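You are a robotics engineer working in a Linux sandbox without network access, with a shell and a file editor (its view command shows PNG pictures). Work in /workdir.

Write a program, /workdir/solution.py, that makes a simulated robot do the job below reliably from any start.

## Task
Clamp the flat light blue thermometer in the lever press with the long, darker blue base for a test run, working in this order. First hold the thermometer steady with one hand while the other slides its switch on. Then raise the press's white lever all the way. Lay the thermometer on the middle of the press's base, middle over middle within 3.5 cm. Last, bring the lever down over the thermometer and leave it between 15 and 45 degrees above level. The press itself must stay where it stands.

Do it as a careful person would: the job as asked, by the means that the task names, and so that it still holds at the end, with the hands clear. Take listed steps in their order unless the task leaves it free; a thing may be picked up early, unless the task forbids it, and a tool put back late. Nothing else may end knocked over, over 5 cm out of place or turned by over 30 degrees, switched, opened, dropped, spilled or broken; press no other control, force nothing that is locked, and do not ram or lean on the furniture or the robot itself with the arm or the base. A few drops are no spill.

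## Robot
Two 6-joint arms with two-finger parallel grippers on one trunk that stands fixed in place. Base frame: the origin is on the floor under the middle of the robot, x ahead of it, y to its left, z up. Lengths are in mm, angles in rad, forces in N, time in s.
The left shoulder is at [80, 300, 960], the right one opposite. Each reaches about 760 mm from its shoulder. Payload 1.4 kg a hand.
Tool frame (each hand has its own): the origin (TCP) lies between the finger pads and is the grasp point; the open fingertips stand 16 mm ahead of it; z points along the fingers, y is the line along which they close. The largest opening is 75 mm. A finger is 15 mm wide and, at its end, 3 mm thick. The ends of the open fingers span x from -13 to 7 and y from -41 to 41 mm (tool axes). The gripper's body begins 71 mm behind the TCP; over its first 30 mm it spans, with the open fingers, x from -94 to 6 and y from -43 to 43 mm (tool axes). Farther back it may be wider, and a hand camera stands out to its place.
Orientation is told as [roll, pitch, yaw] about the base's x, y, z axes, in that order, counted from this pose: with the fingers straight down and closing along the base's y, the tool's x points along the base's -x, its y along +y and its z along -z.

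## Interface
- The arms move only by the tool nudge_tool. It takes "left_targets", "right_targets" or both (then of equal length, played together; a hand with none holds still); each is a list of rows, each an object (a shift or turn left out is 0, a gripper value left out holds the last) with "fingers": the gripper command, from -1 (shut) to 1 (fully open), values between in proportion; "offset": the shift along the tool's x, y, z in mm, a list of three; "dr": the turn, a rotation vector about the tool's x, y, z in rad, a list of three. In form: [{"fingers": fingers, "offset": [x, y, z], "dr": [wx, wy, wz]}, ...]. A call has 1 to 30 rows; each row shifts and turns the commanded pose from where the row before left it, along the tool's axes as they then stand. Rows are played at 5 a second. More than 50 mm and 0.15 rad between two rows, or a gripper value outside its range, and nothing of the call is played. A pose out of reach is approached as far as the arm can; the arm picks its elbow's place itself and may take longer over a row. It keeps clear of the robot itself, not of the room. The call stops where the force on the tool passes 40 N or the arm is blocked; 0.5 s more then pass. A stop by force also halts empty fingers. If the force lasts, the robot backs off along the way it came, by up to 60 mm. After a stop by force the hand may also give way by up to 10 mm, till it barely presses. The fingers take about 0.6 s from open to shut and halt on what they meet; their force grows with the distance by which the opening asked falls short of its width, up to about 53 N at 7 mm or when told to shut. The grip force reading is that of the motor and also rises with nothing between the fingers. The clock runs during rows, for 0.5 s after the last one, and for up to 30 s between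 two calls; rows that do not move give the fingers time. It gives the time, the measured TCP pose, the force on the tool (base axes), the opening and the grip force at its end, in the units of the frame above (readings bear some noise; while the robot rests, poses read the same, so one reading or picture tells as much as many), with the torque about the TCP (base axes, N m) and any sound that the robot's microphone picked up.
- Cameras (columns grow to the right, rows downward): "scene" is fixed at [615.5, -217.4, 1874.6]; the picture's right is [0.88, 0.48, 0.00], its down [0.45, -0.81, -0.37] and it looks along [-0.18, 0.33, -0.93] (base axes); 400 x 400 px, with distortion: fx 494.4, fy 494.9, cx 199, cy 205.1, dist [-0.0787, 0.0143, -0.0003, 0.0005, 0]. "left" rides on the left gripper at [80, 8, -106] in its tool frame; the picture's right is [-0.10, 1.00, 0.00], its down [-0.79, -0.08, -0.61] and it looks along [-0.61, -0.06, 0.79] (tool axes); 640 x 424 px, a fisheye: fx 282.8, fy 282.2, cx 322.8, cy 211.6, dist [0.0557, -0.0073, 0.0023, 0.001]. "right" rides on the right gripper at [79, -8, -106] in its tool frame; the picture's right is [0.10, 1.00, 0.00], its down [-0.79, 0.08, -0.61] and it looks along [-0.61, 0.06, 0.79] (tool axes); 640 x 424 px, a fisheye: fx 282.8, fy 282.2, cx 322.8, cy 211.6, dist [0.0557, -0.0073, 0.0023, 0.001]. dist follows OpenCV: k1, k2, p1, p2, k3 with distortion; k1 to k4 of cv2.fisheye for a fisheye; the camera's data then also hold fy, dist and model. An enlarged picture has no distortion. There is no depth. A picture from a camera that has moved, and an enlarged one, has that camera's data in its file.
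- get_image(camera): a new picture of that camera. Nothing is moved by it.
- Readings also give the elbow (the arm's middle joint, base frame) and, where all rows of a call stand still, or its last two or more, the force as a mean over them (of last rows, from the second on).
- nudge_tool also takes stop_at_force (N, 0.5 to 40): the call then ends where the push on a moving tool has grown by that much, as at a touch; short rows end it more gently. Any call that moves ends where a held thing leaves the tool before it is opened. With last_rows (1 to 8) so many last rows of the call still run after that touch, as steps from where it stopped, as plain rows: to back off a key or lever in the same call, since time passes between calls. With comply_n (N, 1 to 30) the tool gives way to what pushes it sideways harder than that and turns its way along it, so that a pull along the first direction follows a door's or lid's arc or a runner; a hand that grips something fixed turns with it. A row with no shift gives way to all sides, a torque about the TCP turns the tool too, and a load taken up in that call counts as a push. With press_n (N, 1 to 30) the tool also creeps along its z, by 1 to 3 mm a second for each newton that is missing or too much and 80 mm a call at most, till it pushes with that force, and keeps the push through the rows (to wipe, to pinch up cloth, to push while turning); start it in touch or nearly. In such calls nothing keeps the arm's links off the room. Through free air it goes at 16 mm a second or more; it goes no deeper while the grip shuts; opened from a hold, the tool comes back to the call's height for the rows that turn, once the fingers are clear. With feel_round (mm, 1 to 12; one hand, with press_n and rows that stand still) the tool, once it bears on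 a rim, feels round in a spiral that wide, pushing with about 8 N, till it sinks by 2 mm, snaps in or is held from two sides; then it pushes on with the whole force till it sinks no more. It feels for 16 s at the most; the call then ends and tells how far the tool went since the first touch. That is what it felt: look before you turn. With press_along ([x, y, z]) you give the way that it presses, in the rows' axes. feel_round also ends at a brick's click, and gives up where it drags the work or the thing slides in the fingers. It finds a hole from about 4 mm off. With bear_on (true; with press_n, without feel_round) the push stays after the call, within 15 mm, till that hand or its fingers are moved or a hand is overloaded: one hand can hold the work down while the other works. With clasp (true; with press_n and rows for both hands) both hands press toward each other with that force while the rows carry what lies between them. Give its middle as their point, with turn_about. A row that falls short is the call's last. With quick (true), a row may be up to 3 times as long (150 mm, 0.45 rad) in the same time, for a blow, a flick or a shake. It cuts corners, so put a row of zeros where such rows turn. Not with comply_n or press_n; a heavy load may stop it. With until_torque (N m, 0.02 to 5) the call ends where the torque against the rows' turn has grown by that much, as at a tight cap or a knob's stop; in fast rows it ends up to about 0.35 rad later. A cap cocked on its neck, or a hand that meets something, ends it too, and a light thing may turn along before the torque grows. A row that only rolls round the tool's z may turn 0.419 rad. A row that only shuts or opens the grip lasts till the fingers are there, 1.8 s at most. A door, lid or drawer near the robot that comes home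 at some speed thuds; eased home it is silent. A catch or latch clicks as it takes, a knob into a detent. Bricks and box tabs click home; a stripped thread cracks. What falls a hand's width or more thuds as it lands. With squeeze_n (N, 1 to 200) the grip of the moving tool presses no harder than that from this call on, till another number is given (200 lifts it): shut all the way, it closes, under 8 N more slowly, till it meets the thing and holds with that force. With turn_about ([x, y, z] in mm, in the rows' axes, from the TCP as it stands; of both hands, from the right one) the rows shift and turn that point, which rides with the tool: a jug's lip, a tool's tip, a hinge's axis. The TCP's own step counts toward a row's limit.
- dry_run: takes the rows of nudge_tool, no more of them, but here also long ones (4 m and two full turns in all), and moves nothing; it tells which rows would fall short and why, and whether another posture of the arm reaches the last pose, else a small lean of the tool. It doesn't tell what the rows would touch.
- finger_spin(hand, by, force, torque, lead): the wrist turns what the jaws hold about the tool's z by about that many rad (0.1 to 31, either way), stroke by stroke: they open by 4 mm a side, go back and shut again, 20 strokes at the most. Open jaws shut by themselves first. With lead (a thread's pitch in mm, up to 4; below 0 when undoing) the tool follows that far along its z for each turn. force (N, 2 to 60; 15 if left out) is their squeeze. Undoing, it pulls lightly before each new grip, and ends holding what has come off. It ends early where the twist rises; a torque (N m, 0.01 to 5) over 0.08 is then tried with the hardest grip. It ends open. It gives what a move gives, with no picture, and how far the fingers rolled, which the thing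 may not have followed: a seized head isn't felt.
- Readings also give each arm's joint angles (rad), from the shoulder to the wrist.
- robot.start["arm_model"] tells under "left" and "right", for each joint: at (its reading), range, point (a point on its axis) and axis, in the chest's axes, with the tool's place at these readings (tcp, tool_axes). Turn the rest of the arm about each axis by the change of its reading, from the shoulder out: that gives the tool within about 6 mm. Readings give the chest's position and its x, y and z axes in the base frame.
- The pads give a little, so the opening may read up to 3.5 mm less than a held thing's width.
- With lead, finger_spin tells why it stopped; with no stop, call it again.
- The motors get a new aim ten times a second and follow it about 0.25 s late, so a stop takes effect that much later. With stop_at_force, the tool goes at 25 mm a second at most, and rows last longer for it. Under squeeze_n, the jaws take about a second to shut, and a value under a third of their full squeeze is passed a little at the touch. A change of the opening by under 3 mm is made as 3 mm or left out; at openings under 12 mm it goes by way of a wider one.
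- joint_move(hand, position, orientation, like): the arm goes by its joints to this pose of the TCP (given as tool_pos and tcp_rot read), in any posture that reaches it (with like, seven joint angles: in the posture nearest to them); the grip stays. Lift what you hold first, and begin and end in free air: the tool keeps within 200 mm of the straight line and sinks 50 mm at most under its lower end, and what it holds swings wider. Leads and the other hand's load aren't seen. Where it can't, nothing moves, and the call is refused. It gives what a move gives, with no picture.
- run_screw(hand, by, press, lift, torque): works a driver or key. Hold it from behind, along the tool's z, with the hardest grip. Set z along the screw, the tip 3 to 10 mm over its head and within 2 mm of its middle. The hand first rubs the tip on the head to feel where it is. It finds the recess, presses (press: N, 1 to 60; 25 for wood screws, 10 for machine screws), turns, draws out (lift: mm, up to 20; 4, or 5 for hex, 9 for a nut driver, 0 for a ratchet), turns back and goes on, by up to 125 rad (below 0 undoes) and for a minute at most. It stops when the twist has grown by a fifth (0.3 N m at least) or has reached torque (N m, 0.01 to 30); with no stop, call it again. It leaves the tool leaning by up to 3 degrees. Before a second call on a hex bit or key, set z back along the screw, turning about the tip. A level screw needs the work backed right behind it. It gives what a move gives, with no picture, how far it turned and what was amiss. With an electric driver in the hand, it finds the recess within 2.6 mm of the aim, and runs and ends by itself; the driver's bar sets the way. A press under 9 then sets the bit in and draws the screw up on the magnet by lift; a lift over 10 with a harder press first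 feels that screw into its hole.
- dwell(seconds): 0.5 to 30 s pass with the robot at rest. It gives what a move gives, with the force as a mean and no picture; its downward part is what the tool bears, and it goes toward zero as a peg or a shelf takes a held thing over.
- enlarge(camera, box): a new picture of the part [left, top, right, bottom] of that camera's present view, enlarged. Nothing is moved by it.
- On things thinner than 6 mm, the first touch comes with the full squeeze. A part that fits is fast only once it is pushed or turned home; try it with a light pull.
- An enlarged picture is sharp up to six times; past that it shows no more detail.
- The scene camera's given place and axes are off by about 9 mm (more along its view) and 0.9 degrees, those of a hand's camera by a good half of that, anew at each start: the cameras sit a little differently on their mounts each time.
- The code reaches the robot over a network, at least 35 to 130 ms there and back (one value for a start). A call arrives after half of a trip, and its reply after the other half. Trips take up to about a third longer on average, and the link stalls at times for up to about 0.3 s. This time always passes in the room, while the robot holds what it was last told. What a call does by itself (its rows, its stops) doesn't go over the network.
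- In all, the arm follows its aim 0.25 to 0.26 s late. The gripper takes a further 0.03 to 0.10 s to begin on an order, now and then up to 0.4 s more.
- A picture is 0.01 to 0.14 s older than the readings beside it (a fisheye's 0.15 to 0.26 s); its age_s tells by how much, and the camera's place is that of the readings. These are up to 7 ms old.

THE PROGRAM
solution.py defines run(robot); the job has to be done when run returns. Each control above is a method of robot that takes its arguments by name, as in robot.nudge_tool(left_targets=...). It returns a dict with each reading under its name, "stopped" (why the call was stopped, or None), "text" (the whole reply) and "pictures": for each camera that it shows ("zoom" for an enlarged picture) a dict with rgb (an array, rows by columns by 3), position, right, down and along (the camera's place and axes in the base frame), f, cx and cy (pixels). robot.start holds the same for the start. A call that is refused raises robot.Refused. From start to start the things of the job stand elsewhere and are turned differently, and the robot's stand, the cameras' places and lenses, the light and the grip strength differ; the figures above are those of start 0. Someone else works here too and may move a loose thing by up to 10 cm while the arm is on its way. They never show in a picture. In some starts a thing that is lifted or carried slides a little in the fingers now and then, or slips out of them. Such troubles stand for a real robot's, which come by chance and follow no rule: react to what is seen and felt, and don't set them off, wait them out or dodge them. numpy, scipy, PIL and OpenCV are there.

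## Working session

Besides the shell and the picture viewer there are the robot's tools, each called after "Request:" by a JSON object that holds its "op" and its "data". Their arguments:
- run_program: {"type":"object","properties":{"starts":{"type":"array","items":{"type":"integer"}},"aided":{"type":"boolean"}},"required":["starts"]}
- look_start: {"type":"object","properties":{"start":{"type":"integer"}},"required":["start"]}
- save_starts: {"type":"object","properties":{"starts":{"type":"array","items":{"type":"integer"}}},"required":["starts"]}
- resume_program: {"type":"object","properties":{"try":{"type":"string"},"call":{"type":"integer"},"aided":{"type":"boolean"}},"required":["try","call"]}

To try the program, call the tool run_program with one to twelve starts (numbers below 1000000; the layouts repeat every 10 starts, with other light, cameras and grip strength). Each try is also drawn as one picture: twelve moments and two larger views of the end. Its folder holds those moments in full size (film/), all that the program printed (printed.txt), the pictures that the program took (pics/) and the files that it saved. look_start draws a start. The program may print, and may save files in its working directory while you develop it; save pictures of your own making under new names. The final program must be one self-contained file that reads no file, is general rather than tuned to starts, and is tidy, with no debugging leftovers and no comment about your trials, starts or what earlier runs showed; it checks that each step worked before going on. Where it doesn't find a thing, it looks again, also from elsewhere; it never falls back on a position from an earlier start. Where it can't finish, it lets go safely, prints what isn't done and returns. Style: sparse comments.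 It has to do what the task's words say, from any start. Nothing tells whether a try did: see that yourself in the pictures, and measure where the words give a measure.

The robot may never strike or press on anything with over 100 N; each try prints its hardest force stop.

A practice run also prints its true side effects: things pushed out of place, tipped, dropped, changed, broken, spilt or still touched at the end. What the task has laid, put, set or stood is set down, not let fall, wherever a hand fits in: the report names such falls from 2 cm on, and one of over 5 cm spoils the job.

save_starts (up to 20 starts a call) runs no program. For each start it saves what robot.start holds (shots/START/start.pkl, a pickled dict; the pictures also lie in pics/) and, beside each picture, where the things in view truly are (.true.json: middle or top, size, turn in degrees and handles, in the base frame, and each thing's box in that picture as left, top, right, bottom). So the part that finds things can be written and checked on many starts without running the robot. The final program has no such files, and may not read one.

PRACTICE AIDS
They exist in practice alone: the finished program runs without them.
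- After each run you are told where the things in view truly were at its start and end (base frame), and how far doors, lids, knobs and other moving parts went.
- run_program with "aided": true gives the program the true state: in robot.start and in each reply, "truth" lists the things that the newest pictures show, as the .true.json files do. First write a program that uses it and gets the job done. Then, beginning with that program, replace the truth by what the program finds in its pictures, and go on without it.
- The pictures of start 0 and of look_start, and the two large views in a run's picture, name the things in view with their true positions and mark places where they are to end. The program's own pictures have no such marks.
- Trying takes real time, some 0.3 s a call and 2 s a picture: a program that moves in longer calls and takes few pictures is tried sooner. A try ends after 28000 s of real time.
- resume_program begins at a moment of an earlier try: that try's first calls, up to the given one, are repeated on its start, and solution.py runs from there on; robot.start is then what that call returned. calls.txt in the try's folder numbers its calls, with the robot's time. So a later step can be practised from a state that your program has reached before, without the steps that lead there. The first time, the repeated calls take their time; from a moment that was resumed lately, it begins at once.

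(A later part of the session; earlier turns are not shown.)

```bash
cd /workdir; cat src/a_base.py src/b_shape.py src/c_see.py
```

```text
"""Switch the thermometer on and clamp it in the lever press."""
import re
from collections import namedtuple

import cv2
import numpy as np
from scipy.spatial.transform import Rotation

SIDES = ('left', 'right')
OTHER = {'left': 'right', 'right': 'left'}
EX, EY, EZ = np.eye(3)
DOWN = np.diag([-1.0, 1.0, -1.0])
rad, deg, inv = np.radians, np.degrees, np.linalg.inv


class Failed(Exception):
    pass


# ---------------------------------------------------------------- geometry

def norm(v):
    return np.linalg.norm(v, axis=-1)


def unit(v):
    return v / np.maximum(norm(v), 1e-9)[..., None]


def dot(a, b):
    return (a * b).sum(-1)


def vec(*parts):
    return np.stack(np.broadcast_arrays(*parts), -1).astype(float)


def wrap(a):
    return (a + np.pi) % (2 * np.pi) - np.pi


def grid(*axes):
    return [g.ravel() for g in np.meshgrid(*axes, indexing='ij')]


def pose(R=np.eye(3), p=(0, 0, 0)):
    p = np.asarray(p, float)
    T = np.zeros(np.broadcast_shapes(R.shape[:-2], p.shape[:-1]) + (4, 4))
    T[..., :3, :3], T[..., :3, 3], T[..., 3, 3] = R, p, 1
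    return T


def rot(w):
    w = np.array(w, float)
    return Rotation.from_rotvec(w.reshape(-1, 3)).as_matrix().reshape(w.shape + (3,))


def rotvec(T):
    return Rotation.from_matrix(T[..., :3, :3].reshape(-1, 3, 3)).as_rotvec().reshape(T.shape[:-2] + (3,))


def shift(x=0, y=0, z=0):
    return pose(p=vec(x, y, z))


def turn(x=0, y=0, z=0):
    return pose(rot(vec(x, y, z)))


def place(T):
    return T[..., :3, 3]


def heading(T):
    return np.arctan2(T[..., 1, 0], T[..., 0, 0])


def carry(T, points):
    return points @ np.swapaxes(T[..., :3, :3], -1, -2) + T[..., None, :3, 3]


def frame(z, y):
    z = unit(z)
    y = unit(y - z * dot(y, z)[..., None])
    return pose(np.stack(np.broadcast_arrays(np.cross(y, z), y, z), -1))


def leaning(towards, lean, spin=0):
    return turn(z=towards) @ turn(y=-lean) @ pose(DOWN) @ turn(z=spin)


# ---------------------------------------------------------------- arms

STIFFNESS = np.array([80, 80, 80, 10, 10, 10.0])
SLACK = rad([0.2, 0.1, 0.2, 0.28, 0.27, 0.3])  # lag by friction with no load
HEFT = np.array([0, 29, 21, 7, 7, 7])  # the weight that each joint carries, as if it hung from the hand
FLEX = np.array([0.1, 0.095, 0.1, 0.05, 0.05, 0.06])  # unread bend for each unit of lag


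class Arm:
    """Closed-form kinematics; angles are yaw, three pitches, wrist tilt and spin."""

    def __init__(self, start, side):
        model, used = start['arm_model'][side], [0, 1, 3, 4, 5, 6]
        chest = pose(np.array(start['chest axes']).T, start['chest position'])
        pts = carry(chest, np.array(model['point'])[used])
        axes = unit(np.array(model['axis'])[used] @ chest[:3, :3].T)
        tool = chest @ pose(Rotation.from_matrix(np.array(model['tool_axes']).T).as_matrix(), model['tcp'])
        wrist = pts[4] + axes[4] * dot(pts[5] - pts[4], axes[4])
        self.base = np.r_[pts[0, :2], pts[1, 2]]
        self.lengths = norm(np.diff([self.base, pts[1], pts[2], pts[3], wrist], axis=0))
        self.wrist = carry(inv(tool), wrist[None])[0]
        self.low, self.high = np.full(6, -9.0), np.full(6, 9.0)
        q = self.solve(tool)[0]
        sign = np.sign(dot(self.chain(q)[2], axes))
        span = np.array(model['range'])[used] - np.array(model['at'])[used, None]
        self.low, self.high = np.sort(q[:, None] + sign[:, None] * span).T

    def chain(self, q):
        """Tool pose, joint points and joint axes."""
        c, s = np.cos(q), np.sin(q)
        out, n = vec(c[..., 0], s[..., 0], 0), vec(-s[..., 0], c[..., 0], 0)
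        pts = [self.base + 0 * out, self.base + self.lengths[0] * out]
        for length, a in zip(self.lengths[1:], np.moveaxis(np.cumsum(q[..., 1:4], -1), -1, 0)):
            link = np.sin(a)[..., None] * out + np.cos(a)[..., None] * EZ
            pts.append(pts[-1] + length * link)
        tilt = np.cross(n, link)
        z = c[..., 4:5] * link - s[..., 4:5] * n
        x = c[..., 5:] * tilt + s[..., 5:] * np.cross(z, tilt)
        R = np.stack([x, np.cross(z, x), z], -1)
        return (pose(R, pts[-1] - R @ self.wrist), np.stack(pts + pts[-1:], -2),
                np.stack([EZ + 0 * n, n, n, n, tilt, z], -2))

    def tool(self, q):
        return self.chain(q)[0]

    def solve(self, T):
        """Joint angles for tool poses, and whether they are within reach."""
        r0, upper, fore, last = self.lengths
        x, z = T[..., :3, 0], T[..., :3, 2]
        w = place(T) + T[..., :3, :3] @ self.wrist - self.base
        yaw = np.arctan2(w[..., 1], w[..., 0])
        out, n = vec(np.cos(yaw), np.sin(yaw), 0), vec(-np.sin(yaw), np.cos(yaw), 0)
        link = unit(z - n * dot(z, n)[..., None])
        tilt = np.cross(n, link)
        v = w - last * link - r0 * out
        bend = (dot(v, v) - upper ** 2 - fore ** 2) / (2 * upper * fore)
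        elbow = np.arccos(np.clip(bend, -1, 1))
        shoulder = np.arctan2(dot(v, out), v[..., 2]) - np.arctan2(fore * np.sin(elbow), upper + fore * np.cos(elbow))
        q = vec(yaw, shoulder, elbow, wrap(np.arctan2(dot(link, out), link[..., 2]) - shoulder - elbow),
                -np.arcsin(np.clip(dot(z, n), -1, 1)), np.arctan2(dot(x, np.cross(z, tilt)), dot(x, tilt)))
        return q, (np.abs(bend) < 1) & (self.room(q) > 0.06)

    def room(self, q):
        return np.minimum(q - self.low, self.high - q).min(-1)

    def wind_up(self, q, force, at):
        """How far the soft joints must be led to exert a force at a point."""
        _, pts, axes = self.chain(q)
        return dot(np.cross(axes, at[..., None, :] - pts), force[..., None, :]) / 1000 / STIFFNESS

    def drag(self, q, lead=0):
        """How far friction lets the joints lag; it grows with their load."""
        return SLACK + 0.08 * np.abs(HEFT * self.wind_up(q, EZ, place(self.tool(q) @ shift(z=-110))) + lead)


# ---------------------------------------------------------------- shapes

# Balls (x, y, z, radius) in the tool frame; a finger's y counts from its pad.
FINGER = np.array([
    (3, 2, 13, 3), (-4, 2, 13, 3), (-10, 2, 12, 3), (2, 3, 4, 4), (-8, 3, 4, 4), (-17, 3, 4, 4),
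    (1, 4, -8, 5), (-12, 4, -8, 5), (-25, 4, -8, 5), (-1, 6, -21, 7), (-17, 6, -21, 7), (-33, 6, -21, 7),
    (-3, 9, -36, 10), (-22, 9, -36, 10), (-42, 9, -36, 10),
    (-6, 12, -55, 13), (-30, 12, -55, 13), (-54, 12, -55, 13), (-78, 12, -60, 13)], float)
PALM = np.array([(x, y, -82, 18) for x in (-11, -44, -77) for y in (-28, 0, 28)]
                + [(-44, 0, -112, 36), (-44, 0, -150, 38)], float)
CAMERA = np.array([(15, 0, -118, 12), (45, 0, -118, 12), (84, 0, -112, 24)], float)
# Balls on the arm: link, share of its length, height over it, radius.
LINKS = [(3, 1, 67, 40), (3, 0.5, 30, 36), (3, 0, 0, 42), (2, 0.8, 12, 36), (2, 0.6, 23, 36), (2, 0.4, 35, 36),
         (2, 0.2, 46, 38), (2, 0, 15, 50)]
PADS = np.r_[:12, 19:31]
HAND = 2 * len(FINGER) + len(PALM)
COARSE = np.r_[1, 10, 13, 16, 20, 29, 32, 35, 38:47:2, 47:60]


def hand_balls(gap):
    finger = FINGER + [0, gap / 2, 0, 0]
    return np.vstack([finger, finger * [1, -1, 1, 1], PALM, CAMERA])


ALLOWANCE = np.r_[np.minimum(0.07 * norm(hand_balls(0)[:, :3] - [0, 0, 13]), 14), [14] * len(LINKS)]


def arm_balls(arm, q, gap):
    T, pts, axes = arm.chain(q)
    hand, (j, share, height, radii) = hand_balls(gap), map(np.array, zip(*LINKS))
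    link = pts[..., j + 1, :] - pts[..., j, :]
    links = pts[..., j, :] + share[:, None] * link + height[:, None] * np.cross(unit(link), axes[..., j, :])
    return np.concatenate([carry(T, hand[:, :3]), links], -2), np.r_[hand[:, 3], radii]


# Both things have their origin under their middle. The press's x points to its hinge,
# the thermometer's x away from its switch, which slides along -y.
HINGE = np.array([85, 0, 50.0])
BASE_TOP, LEVER_UP, SWITCH_WAY = 14, rad(80), 13


def lever_frame(angle):
    return shift(*HINGE) @ turn(y=angle)


def parts(kind, joint):
    """Rounded boxes: colour, whether it moves, middle, half sizes, edge radius."""
    if kind == 'press':
        rows = [('blue', 0, (0, 0, 7), (100, 40, 7), 6),
                ('blue', 0, (84.2, 18.2, 35), (13.8, 3.7, 25), 2),
                ('blue', 0, (84.2, -18.2, 35), (13.8, 3.7, 25), 2),
                ('white', 1, (-87.5, 0, 0), (97.5, 11.1, 6.5), 4.8),
                (None, 1, (-50, 0, -20), (12, 12, 14), 2)]
        rows += [(None, 0, (35 + 20 * x, 20 * y, 17), (18 - 14.5 * abs(x), 18 - 14.5 * abs(y), 3), 0)
                 for x, y in ((1, 0), (-1, 0), (0, 1), (0, -1))]
    else:
        rows = [('blue', 0, (0, 0, 11), (55, 22, 11), 9.4),
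                ('dark', 0, (-35, 0, 22.3), (8, 13, 0), 0),
                ('dark', 0, (5.2, 0, 22.3), (10.1, 18.1, 0), 0),
                (None, 0, (-35, 6.5 - joint, 27), (7, 5.8, 5), 2)]
    return [(colour, moves, (lever_frame(joint) if moves else np.eye(4)) @ shift(*middle), np.array(half, float), r)
            for colour, moves, middle, half, r in rows]


def distance(boxes, T, points):
    """Signed distance from points to the nearest of the boxes of a thing at T."""
    best = np.inf
    for _, _, B, half, r in boxes:
        d = np.abs(carry(inv(T @ B), points)) - (half - r)
        best = np.minimum(best, norm(np.maximum(d, 0)) + np.minimum(d.max(-1), 0) - r)
    return best


def ray_entry(box, eye, points):
    local = carry(inv(box[2]), np.vstack([eye, points]))
    d = local[1:] - local[0] + 1e-9
    a, b = (-box[3] - 1 - local[0]) / d, (box[3] + 1 - local[0]) / d
    enter, leave = np.minimum(a, b).max(1), np.maximum(a, b).min(1)
    return np.where(np.maximum(enter, 0) < leave, enter, np.inf)


def box_edges(half, r, eye, spacing):
    """Rows of point, outward normal and tangent on the outline of a rounded box."""
    inner, rows = half - r, []
    for a in np.flatnonzero(inner >= 2):
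        b = [k for k in range(3) if k != a]
        n = max(2, int(2 * inner[a] / (spacing if r else spacing / 2)))
        along = ((np.arange(n) + 0.5) / n * 2 - 1) * (inner[a] - (0 if r else 1.5))
        for corner in np.array([(1, 1), (1, -1), (-1, 1), (-1, -1)]):
            if r:
                d = eye[b] - inner[b] * corner
                angles = np.arctan2(d[1], d[0]) + np.array([1, -1]) * np.arccos(min(1, r / norm(d)))
                normals = [m for m in vec(np.cos(angles), np.sin(angles)) if (m * corner >= 0).all()]
            else:
                normals = [np.array([corner[0], 0.0])] if corner[1] > 0 else []
            for m in normals:
                block = np.zeros((n, 3, 3))
                block[:, 0, a], block[:, 2, a] = along, 1
                block[:, 0, b], block[:, 1, b] = inner[b] * corner + r * m, m
                rows.append(block)
    return np.concatenate(rows) if rows else np.zeros((0, 3, 3))


def outline(kind, joint, eye, spacing=4.0):
    """The edges that show from eye, with their colours and whether they are on the lever."""
    boxes = parts(kind, joint)
    edges, colours, moving = [], [], []
    for i, (colour, moves, B, half, r) in enumerate(boxes):
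        if colour is None:
            continue
        e = box_edges(half, r, carry(inv(B), eye[None])[0], spacing) @ B[:3, :3].T
        e[:, 0] += place(B)
        for j, other in enumerate(boxes):
            if j != i and other[3][2] > 0 and (r or j):
                entry = ray_entry(other, eye, e[:, 0])
                e = e[np.isinf(entry) if other[0] in (colour, None) else entry > 1]
        edges.append(e)
        colours += [colour] * len(e)
        moving += [moves] * len(e)
    return np.concatenate(edges), np.array(colours), np.array(moving, bool)


def finger_outline(gap):
    line = np.array([(-44, 2.1, -27), (-34, 1.7, -13), (-25, 1.8, 0), (-12, 0, 14), (-4, 0, 16), (5.9, 0, 16),
                     (5.9, 2.9, 16), (6, 4.3, 8), (6, 5.8, 0), (6, 7.4, -10), (6, 11.5, -20), (6, 15.7, -30),
                     (6, 19.9, -40), (6, 23.1, -48)]) + [0, gap / 2, 0]
    step = np.diff(line, axis=0)
    points = np.vstack([line[:-1] + t * step for t in (0.17, 0.5, 0.83)])
    tangents = np.tile(unit(step), (3, 1))
    one = np.stack([points, np.cross(tangents, points - [80, 0, -106]), tangents], 1)
    one[:, 1] = unit(one[:, 1])
    return np.concatenate([one, one * [1, -1, 1]])


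# ---------------------------------------------------------------- seeing

class View:
    """A picture, with the arm's joint angles if it is a hand camera's."""

    def __init__(self, picture, side='scene', arm=None, q=None):
        self.side, self.q = side, q
        axes = np.column_stack([picture['right'], picture['down'], picture['along']])
        self.given = pose(Rotation.from_matrix(axes).as_matrix(), picture['position'])
        self.mount = None if arm is None else inv(arm.tool(q)) @ self.given
        self.focal = np.array([picture['f'], picture.get('fy') or picture['f']])
        self.centre = np.array([picture['cx'], picture['cy']])
        self.dist, self.fisheye = picture.get('dist'), picture.get('model') == 'fisheye'
        rgb = np.asarray(picture['rgb'], np.float32) + 10
        blue, light = np.log(rgb[..., 2] / rgb[..., 0]), np.log(rgb.mean(2))
        self.maps = {'blue': blue, 'white': light - blue, 'dark': -0.5 * light,
                     'green': np.log(rgb[..., 1] / rgb[..., 0])}
        rows, cols = np.indices(blue.shape)
        self.clear = np.pad(np.ones_like(blue)[2:-2, 2:-2], 2)
        if self.fisheye:
            self.clear[np.hypot(cols - self.centre[0], rows - self.centre[1]) > 320] = 0

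    def pixels(self, points):
        k, xy, z = self.dist, points[..., :2], points[..., 2]
        if self.fisheye:
            r = np.maximum(norm(xy), 1e-9)
            t = np.minimum(np.arctan2(r, z), 1.5)
            scale = t * np.polyval([*k[3::-1], 1], t * t) / r
        else:
            scale = 1 / np.maximum(z, 1)
            if k is not None:
                scale = scale * np.polyval([k[1], k[0], 1], np.minimum(dot(xy, xy) * scale ** 2, 1))
        return xy * scale[..., None] * self.focal + self.centre

    def at(self, image, uv):
        lookup = uv.astype(np.float32).reshape(len(uv), -1, 2)
        return cv2.remap(image, lookup, None, cv2.INTER_LINEAR).reshape(uv.shape[:-1])

    def shows(self, uv):
        return self.at(self.clear, uv) > 0.99

    def hide(self, centres, radii):
        for c, r in zip(centres, radii):
            if c[2] > r / 2:
                u, v = self.pixels(c)
                size = self.focal[0] * np.arcsin(min(1, r / norm(c)))
                cv2.circle(self.clear, (int(u), int(v)), int(1.1 * size + 2), 0, -1)

    def find_edges(self, M, edges, colours, reach):
        """For each model edge point the strongest edge across it, within reach pixels."""
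        uv, out, along = (self.pixels(carry(M, edges[:, 0] + 0.1 * d)) for d in (0, edges[:, 1], edges[:, 2]))
        n = unit((along - uv)[:, ::-1] * [1, -1])
        n *= np.sign(dot(out - uv, n))[:, None]
        steps = np.arange(-reach - 3, reach + 3.01, 0.5)
        lines = uv[:, None] + steps[:, None] * n[:, None]
        profile = sum((colours == c)[:, None] * self.at(self.maps[c], lines) for c in set(colours))
        profile = cv2.GaussianBlur(profile, (0, 1), 1.6)
        drop, steps = (profile[:, :-4] - profile[:, 4:])[:, 4:-4], steps[6:-6]
        j = (drop * np.exp(-0.5 * (steps / (1.2 * reach)) ** 2))[:, 1:-1].argmax(1) + 1
        a, b, c = (drop[np.arange(len(j)), j + d] for d in (-1, 0, 1))
        found = uv + (steps[j] + 0.5 * np.clip(0.5 * (a - c) / np.minimum(a - 2 * b + c, -1e-6), -1, 1))[:, None] * n
        shown = self.shows(uv)
        return found, n, shown & self.shows(found) & (b > 0.09) & (b >= a) & (b >= c), shown


# What is estimated: the errors of the arms and cameras, the counter's height and the two things.
JOINTS = {'left': np.r_[0:6], 'right': np.r_[12:18]}
MOUNT = {'left': np.r_[6:12], 'right': np.r_[18:24], 'scene': np.r_[24:30]}
TOP, LEVER = 30, 34
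THING = {'press': np.r_[31:35], 'thermometer': np.r_[35:41]}
ARM_DOUBT = np.r_[rad([0.6, 1.2, 1.5, 3, 2, 2]), [0.007] * 3, 4.5, 3, 5.5]
ARM_DRIFT = rad([0.1, 0.2, 0.25, 0.4, 0.3, 0.3])
MAP = np.meshgrid(np.arange(200, 850, 5), np.arange(-550, 550, 5), indexing='ij')
FOOTPRINT = vec(*grid([-46, -23, 0, 23, 46], [-13, 13]), 11)  # the thermometer as balls of radius 11
MARKS = np.array([[(bx, y, 22), (ox, y, 22)] for bx, ox in ((-17, -35), (-17, 5), (25, 5), (-48, -35))
                  for y in (-9, 0, 9)] + [[(25, 0, 22), (42, 0, 22)]], float)


class World:
    """Kalman filter fed by fitting the things' outlines to pictures."""

    def __init__(self, arms, top):
        self.arms, self.switch = arms, 0
        self.x = np.zeros(41)
        self.x[TOP] = top
        self.P = np.diag(np.r_[ARM_DOUBT, ARM_DOUBT, [0.011] * 3, 7, 7, 12, 40, np.ones(10)] ** 2)

    @property
    def top(self):
        return self.x[TOP]

    def joint(self, kind):
        return np.clip(self.x[LEVER], 0, LEVER_UP) if kind == 'press' else self.switch

    def thing(self, kind, x=None):
        x = self.x if x is None else x
        v = np.moveaxis(x[..., THING[kind]], -1, 0)
        T = shift(v[0], v[1], x[..., TOP]) @ turn(z=v[2])
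        return T if kind == 'press' else T @ shift(z=v[3]) @ turn(v[4], v[5])

    def camera(self, view, x=None):
        x = self.x if x is None else x
        e = x[..., MOUNT[view.side]]
        mount = view.given if view.side == 'scene' else view.mount
        T = pose(rot(e[..., :3]) @ mount[:3, :3], place(mount) + e[..., 3:])
        return T if view.side == 'scene' else self.arms[view.side].tool(view.q + x[..., JOINTS[view.side]]) @ T

    def doubt(self, index, spread, value=None):
        """Forget what was known of these numbers."""
        self.P[index, :] = self.P[:, index] = 0
        self.P[index, index] = np.square(spread)
        if value is not None:
            self.x[index] = value

    def put(self, T, loose=False):
        """Expect the thermometer near T, lying flat unless loose."""
        tilt = rotvec(turn(z=-heading(T)) @ T)[:2]
        value = [*place(T)[:2], heading(T), *((place(T)[2] - self.top, *tilt) if loose else (0, 0, 0))]
        self.doubt(THING['thermometer'], [40, 40, 0.3, *((8, 0.12, 0.12) if loose else (0.2, 0.003, 0.003))], value)

    def relative(self, view, kind, x):
        if kind == 'fingers':
            return inv(self.camera(view, x)) @ self.arms[view.side].tool(view.q + x[..., JOINTS[view.side]])
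        return inv(self.camera(view, x)) @ self.thing(kind, x)

    def edges(self, kind, x, eye):
        """A thing's outline, allowing for the other thing before or behind it."""
        joint = {'press': x[LEVER], 'thermometer': self.switch}
        edges, colours, moving = outline(kind, joint.pop(kind), eye)
        other, = joint
        points = carry(inv(self.thing(other, x)) @ self.thing(kind, x), np.vstack([eye, edges[:, 0] + edges[:, 1]]))
        entry = np.array([ray_entry(box, points[0], points[1:]) for box in parts(other, joint[other])])
        if kind == 'thermometer':
            colours = np.where((colours == 'blue') & np.isfinite(entry[0]), 'white', colours)
        shown = (entry[1:5].min(0) if kind == 'thermometer' else entry[0]) > 1
        return edges[shown], colours[shown], moving[shown]

    def fit(self, view, kind, guess, reach_mm, gap=75):
        """Share of the outline that fits, number of fitting points, and the updated state."""
        index = MOUNT[view.side]
        if kind != 'fingers':
            index = np.r_[index, JOINTS.get(view.side, []), TOP, THING[kind]].astype(int)
        prior = self.P[np.ix_(index, index)]
        prior_inv, probe = inv(prior), np.minimum(np.sqrt(np.diag(prior)), 0.1) / 100
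        x, lead = self.x.copy(), guess
        pixel = view.focal[0] / max(norm(place(self.relative(view, kind, guess))), 140)
        noise = max(0.7, 0.45 * pixel)
        for reach in np.maximum(np.array([1, 0.6, 0.4, 0.25, 0.15]) * reach_mm * pixel, 3):
            M = self.relative(view, kind, lead)
            if kind == 'fingers':
                edges = finger_outline(gap)
                colours, moving = np.full(len(edges), 'dark'), np.zeros(len(edges), bool)
            else:
                edges, colours, moving = self.edges(kind, lead, place(inv(M)))
            if len(edges) < 25:
                return 0, 0, None
            found, n, ok, shown = view.find_edges(M, edges, colours, reach)
            if ok.sum() < 25:
                return 0, 0, None
            on_lever = carry(inv(lever_frame(lead[LEVER])), edges[ok, 0])

            def misfit(x):
                points = np.where(moving[ok, None], carry(lever_frame(x[..., LEVER]), on_lever), edges[ok, 0])
                return dot(view.pixels(carry(self.relative(view, kind, x), points)) - found[ok], n[ok])

            soft = max(noise, reach / 5)
            x, r = lead.copy(), misfit(lead)
            for _ in range(4):
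                nearby = np.tile(x, (len(index), 1))
                nearby[np.arange(len(index)), index] += probe
                slope = (misfit(nearby) - r) / probe[:, None]
                weighted = slope / (soft ** 2 + r ** 2) / 2
                info = weighted @ slope.T + prior_inv
                x[index] -= np.linalg.solve(info, weighted @ r + prior_inv @ (x - self.x)[index])
                r = misfit(x)
            lead = x
        change = (x - self.x)[index]
        if change @ prior_inv @ change > 30:
            return 0, 0, None
        good = (np.abs(r) < 1.6 * noise).sum()
        gain = self.P[:, index] @ prior_inv
        state = self.x + gain @ change, self.P - gain @ (prior - inv(info)) @ gain.T
        return good / max(shown.sum(), 1), good, state

    def search(self, view, kind, radius, turns, count=3):
        """States with the thing where its colours match best around its expected place."""
        T, camera, step = self.thing(kind), self.camera(view), 3
        n, pad = int(radius / step), 42
        xs = np.arange(-n - pad, n + pad + 1) * step
        layers, peaks = {}, []

        def window(colour, p):
            z = round(p[2] / 6) * 6
            if z not in layers:
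                layers[z] = view.pixels(carry(inv(camera), place(T) + vec(xs[:, None], xs, z)))
            if (colour, z) not in layers:
                layers[colour, z] = np.where(view.shows(layers[z]), view.at(view.maps[colour], layers[z]), np.nan)
            i, j = np.rint(p[:2] / step).astype(int) + pad
            return layers[colour, z][i:i + 2 * n + 1, j:j + 2 * n + 1]

        for a in turns:
            R = turn(z=a) @ pose(T[:3, :3])
            eye = (place(camera) - place(T)) @ R[:3, :3]
            edges, colours, _ = outline(kind, self.joint(kind), eye, 10)
            edges, colours = edges[colours != 'dark'], list(colours[colours != 'dark'])
            pairs = edges[:, :1] + np.array([[-4], [4]]) * edges[:, 1:2]
            if kind == 'thermometer':
                pairs, colours = np.concatenate([pairs, MARKS]), colours + ['blue'] * len(MARKS)
            score = 0
            for k, ((p, q), colour) in enumerate(zip(carry(R, pairs), colours)):
                contrast = np.clip(window(colour, p) - window(colour, q), -0.3, 0.3)
                if kind == 'thermometer' and k < len(edges):  # bluer than the counter, less so than the press
                    contrast = np.maximum(contrast, -0.6 * contrast)
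                score = score + np.where(np.isnan(contrast), 0, contrast - 0.1)
            i, j = np.unravel_index(score.argmax(), score.shape)
            peaks.append((score[i, j], (i - n) * step, (j - n) * step, a))
        guesses = []
        for _, *move in sorted(peaks, reverse=True):
            x = self.x.copy()
            x[THING[kind][:3]] += move
            if len(guesses) < count and all(norm((x - g)[THING[kind][:3]] * [1, 1, 80]) > 15 for g in guesses):
                guesses.append(x)
        return guesses

    def adopt(self, view, kind, guesses, needed, reach=8, gap=75):
        """Take over the best fit from these guesses and tell its share, or 0 if it is too poor."""
        share, good, state = max((self.fit(view, kind, g, reach, gap) for g in guesses), key=lambda f: f[0] * f[1])
        if share < needed or good < min(40, 66 * needed):
            return 0
        self.x, self.P = state[0], (state[1] + state[1].T) / 2
        return share

    def loosen(self, kind, guess=None):
        """Allow for a thing having been moved since it was last seen, maybe to a guessed place."""
        if guess is not None:
            self.x[THING[kind]] = guess
        T = self.thing(kind)
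        if kind == 'press':
            self.doubt(THING[kind][:3], [40, 40, 0.3])
        else:
            near = distance(parts('press', self.joint('press')), self.thing('press'), carry(T, FOOTPRINT)).min() < 14
            self.put(T, near or T[2, 3] > self.top + 4)

    def see(self, view, kind, radius, swing, needed):
        """Update from a picture; the thing may be radius mm and swing rad off."""
        if view.side != 'scene':
            self.P[JOINTS[view.side], JOINTS[view.side]] += ARM_DRIFT ** 2
        self.P[THING[kind][:3], THING[kind][:3]] += np.square([0.4, 0.4, 0.003])
        unmoved = self.x.copy(), self.P.copy()
        if radius > 20:
            self.loosen(kind)
        guesses = [self.x] + self.search(view, kind, radius, np.linspace(-swing, swing, int(swing / rad(2)) | 1))
        if kind == 'thermometer' and swing > np.pi / 2:
            guesses += [g + np.pi * (np.arange(len(g)) == THING[kind][2]) for g in guesses[1:]]
        share = self.adopt(view, kind, guesses, needed)
        if radius > 20:
            # A thing that has stayed in its place tells the errors of this camera and its arm.
            moved, (self.x, self.P) = (self.x, self.P), unmoved
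            if share and not self.adopt(view, kind, moved[:1], 0.9 * share):
                self.x, self.P = moved
        return share > 0

    def see_lever(self, view):
        self.doubt(LEVER, 1)
        guesses = np.tile(self.x, (15, 1))
        guesses[1:, LEVER] = np.linspace(0, LEVER_UP, 14)
        return self.adopt(view, 'press', guesses, 0.6)

    def see_fingers(self, view, gap):
        guesses = [self.x.copy() for _ in range(7)]
        for g, move in zip(guesses[1:], np.vstack([np.eye(3), -np.eye(3)])):
            g[MOUNT[view.side][3:]] += 7 * move
        return self.adopt(view, 'fingers', guesses, 0.55, 10, gap)

    def sample(self, view, colour, points):
        uv = view.pixels(carry(inv(self.camera(view)), points))
        return np.where(view.shows(uv), view.at(view.maps[colour], uv), np.nan)

    def display_contrast(self, view):
        patch = vec(*grid(np.arange(0, 10.5), np.arange(-12, 12.5)), 22.3)
        dark = self.sample(view, 'dark', carry(self.thing('thermometer'), patch))
        return 2 * np.subtract(*np.percentile(dark, [92, 30]))

    def bare_counter(self, view):
        """Which cells of the map look like the counter around the two things."""
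        points = vec(*MAP, self.top)
        look = np.dstack([self.sample(view, colour, points) for colour in ('blue', 'green', 'dark')])
        look = cv2.medianBlur(np.nan_to_num(look, nan=9), 5)
        press, body = (distance(parts(kind, 0), self.thing(kind), points) for kind in THING)
        usual = np.median(look[np.abs(np.minimum(press, body) - 35) < 15], 0)
        return (np.abs(look - usual) < [0.08, 0.06, 0.17]).all(-1) | (body < 22)
```

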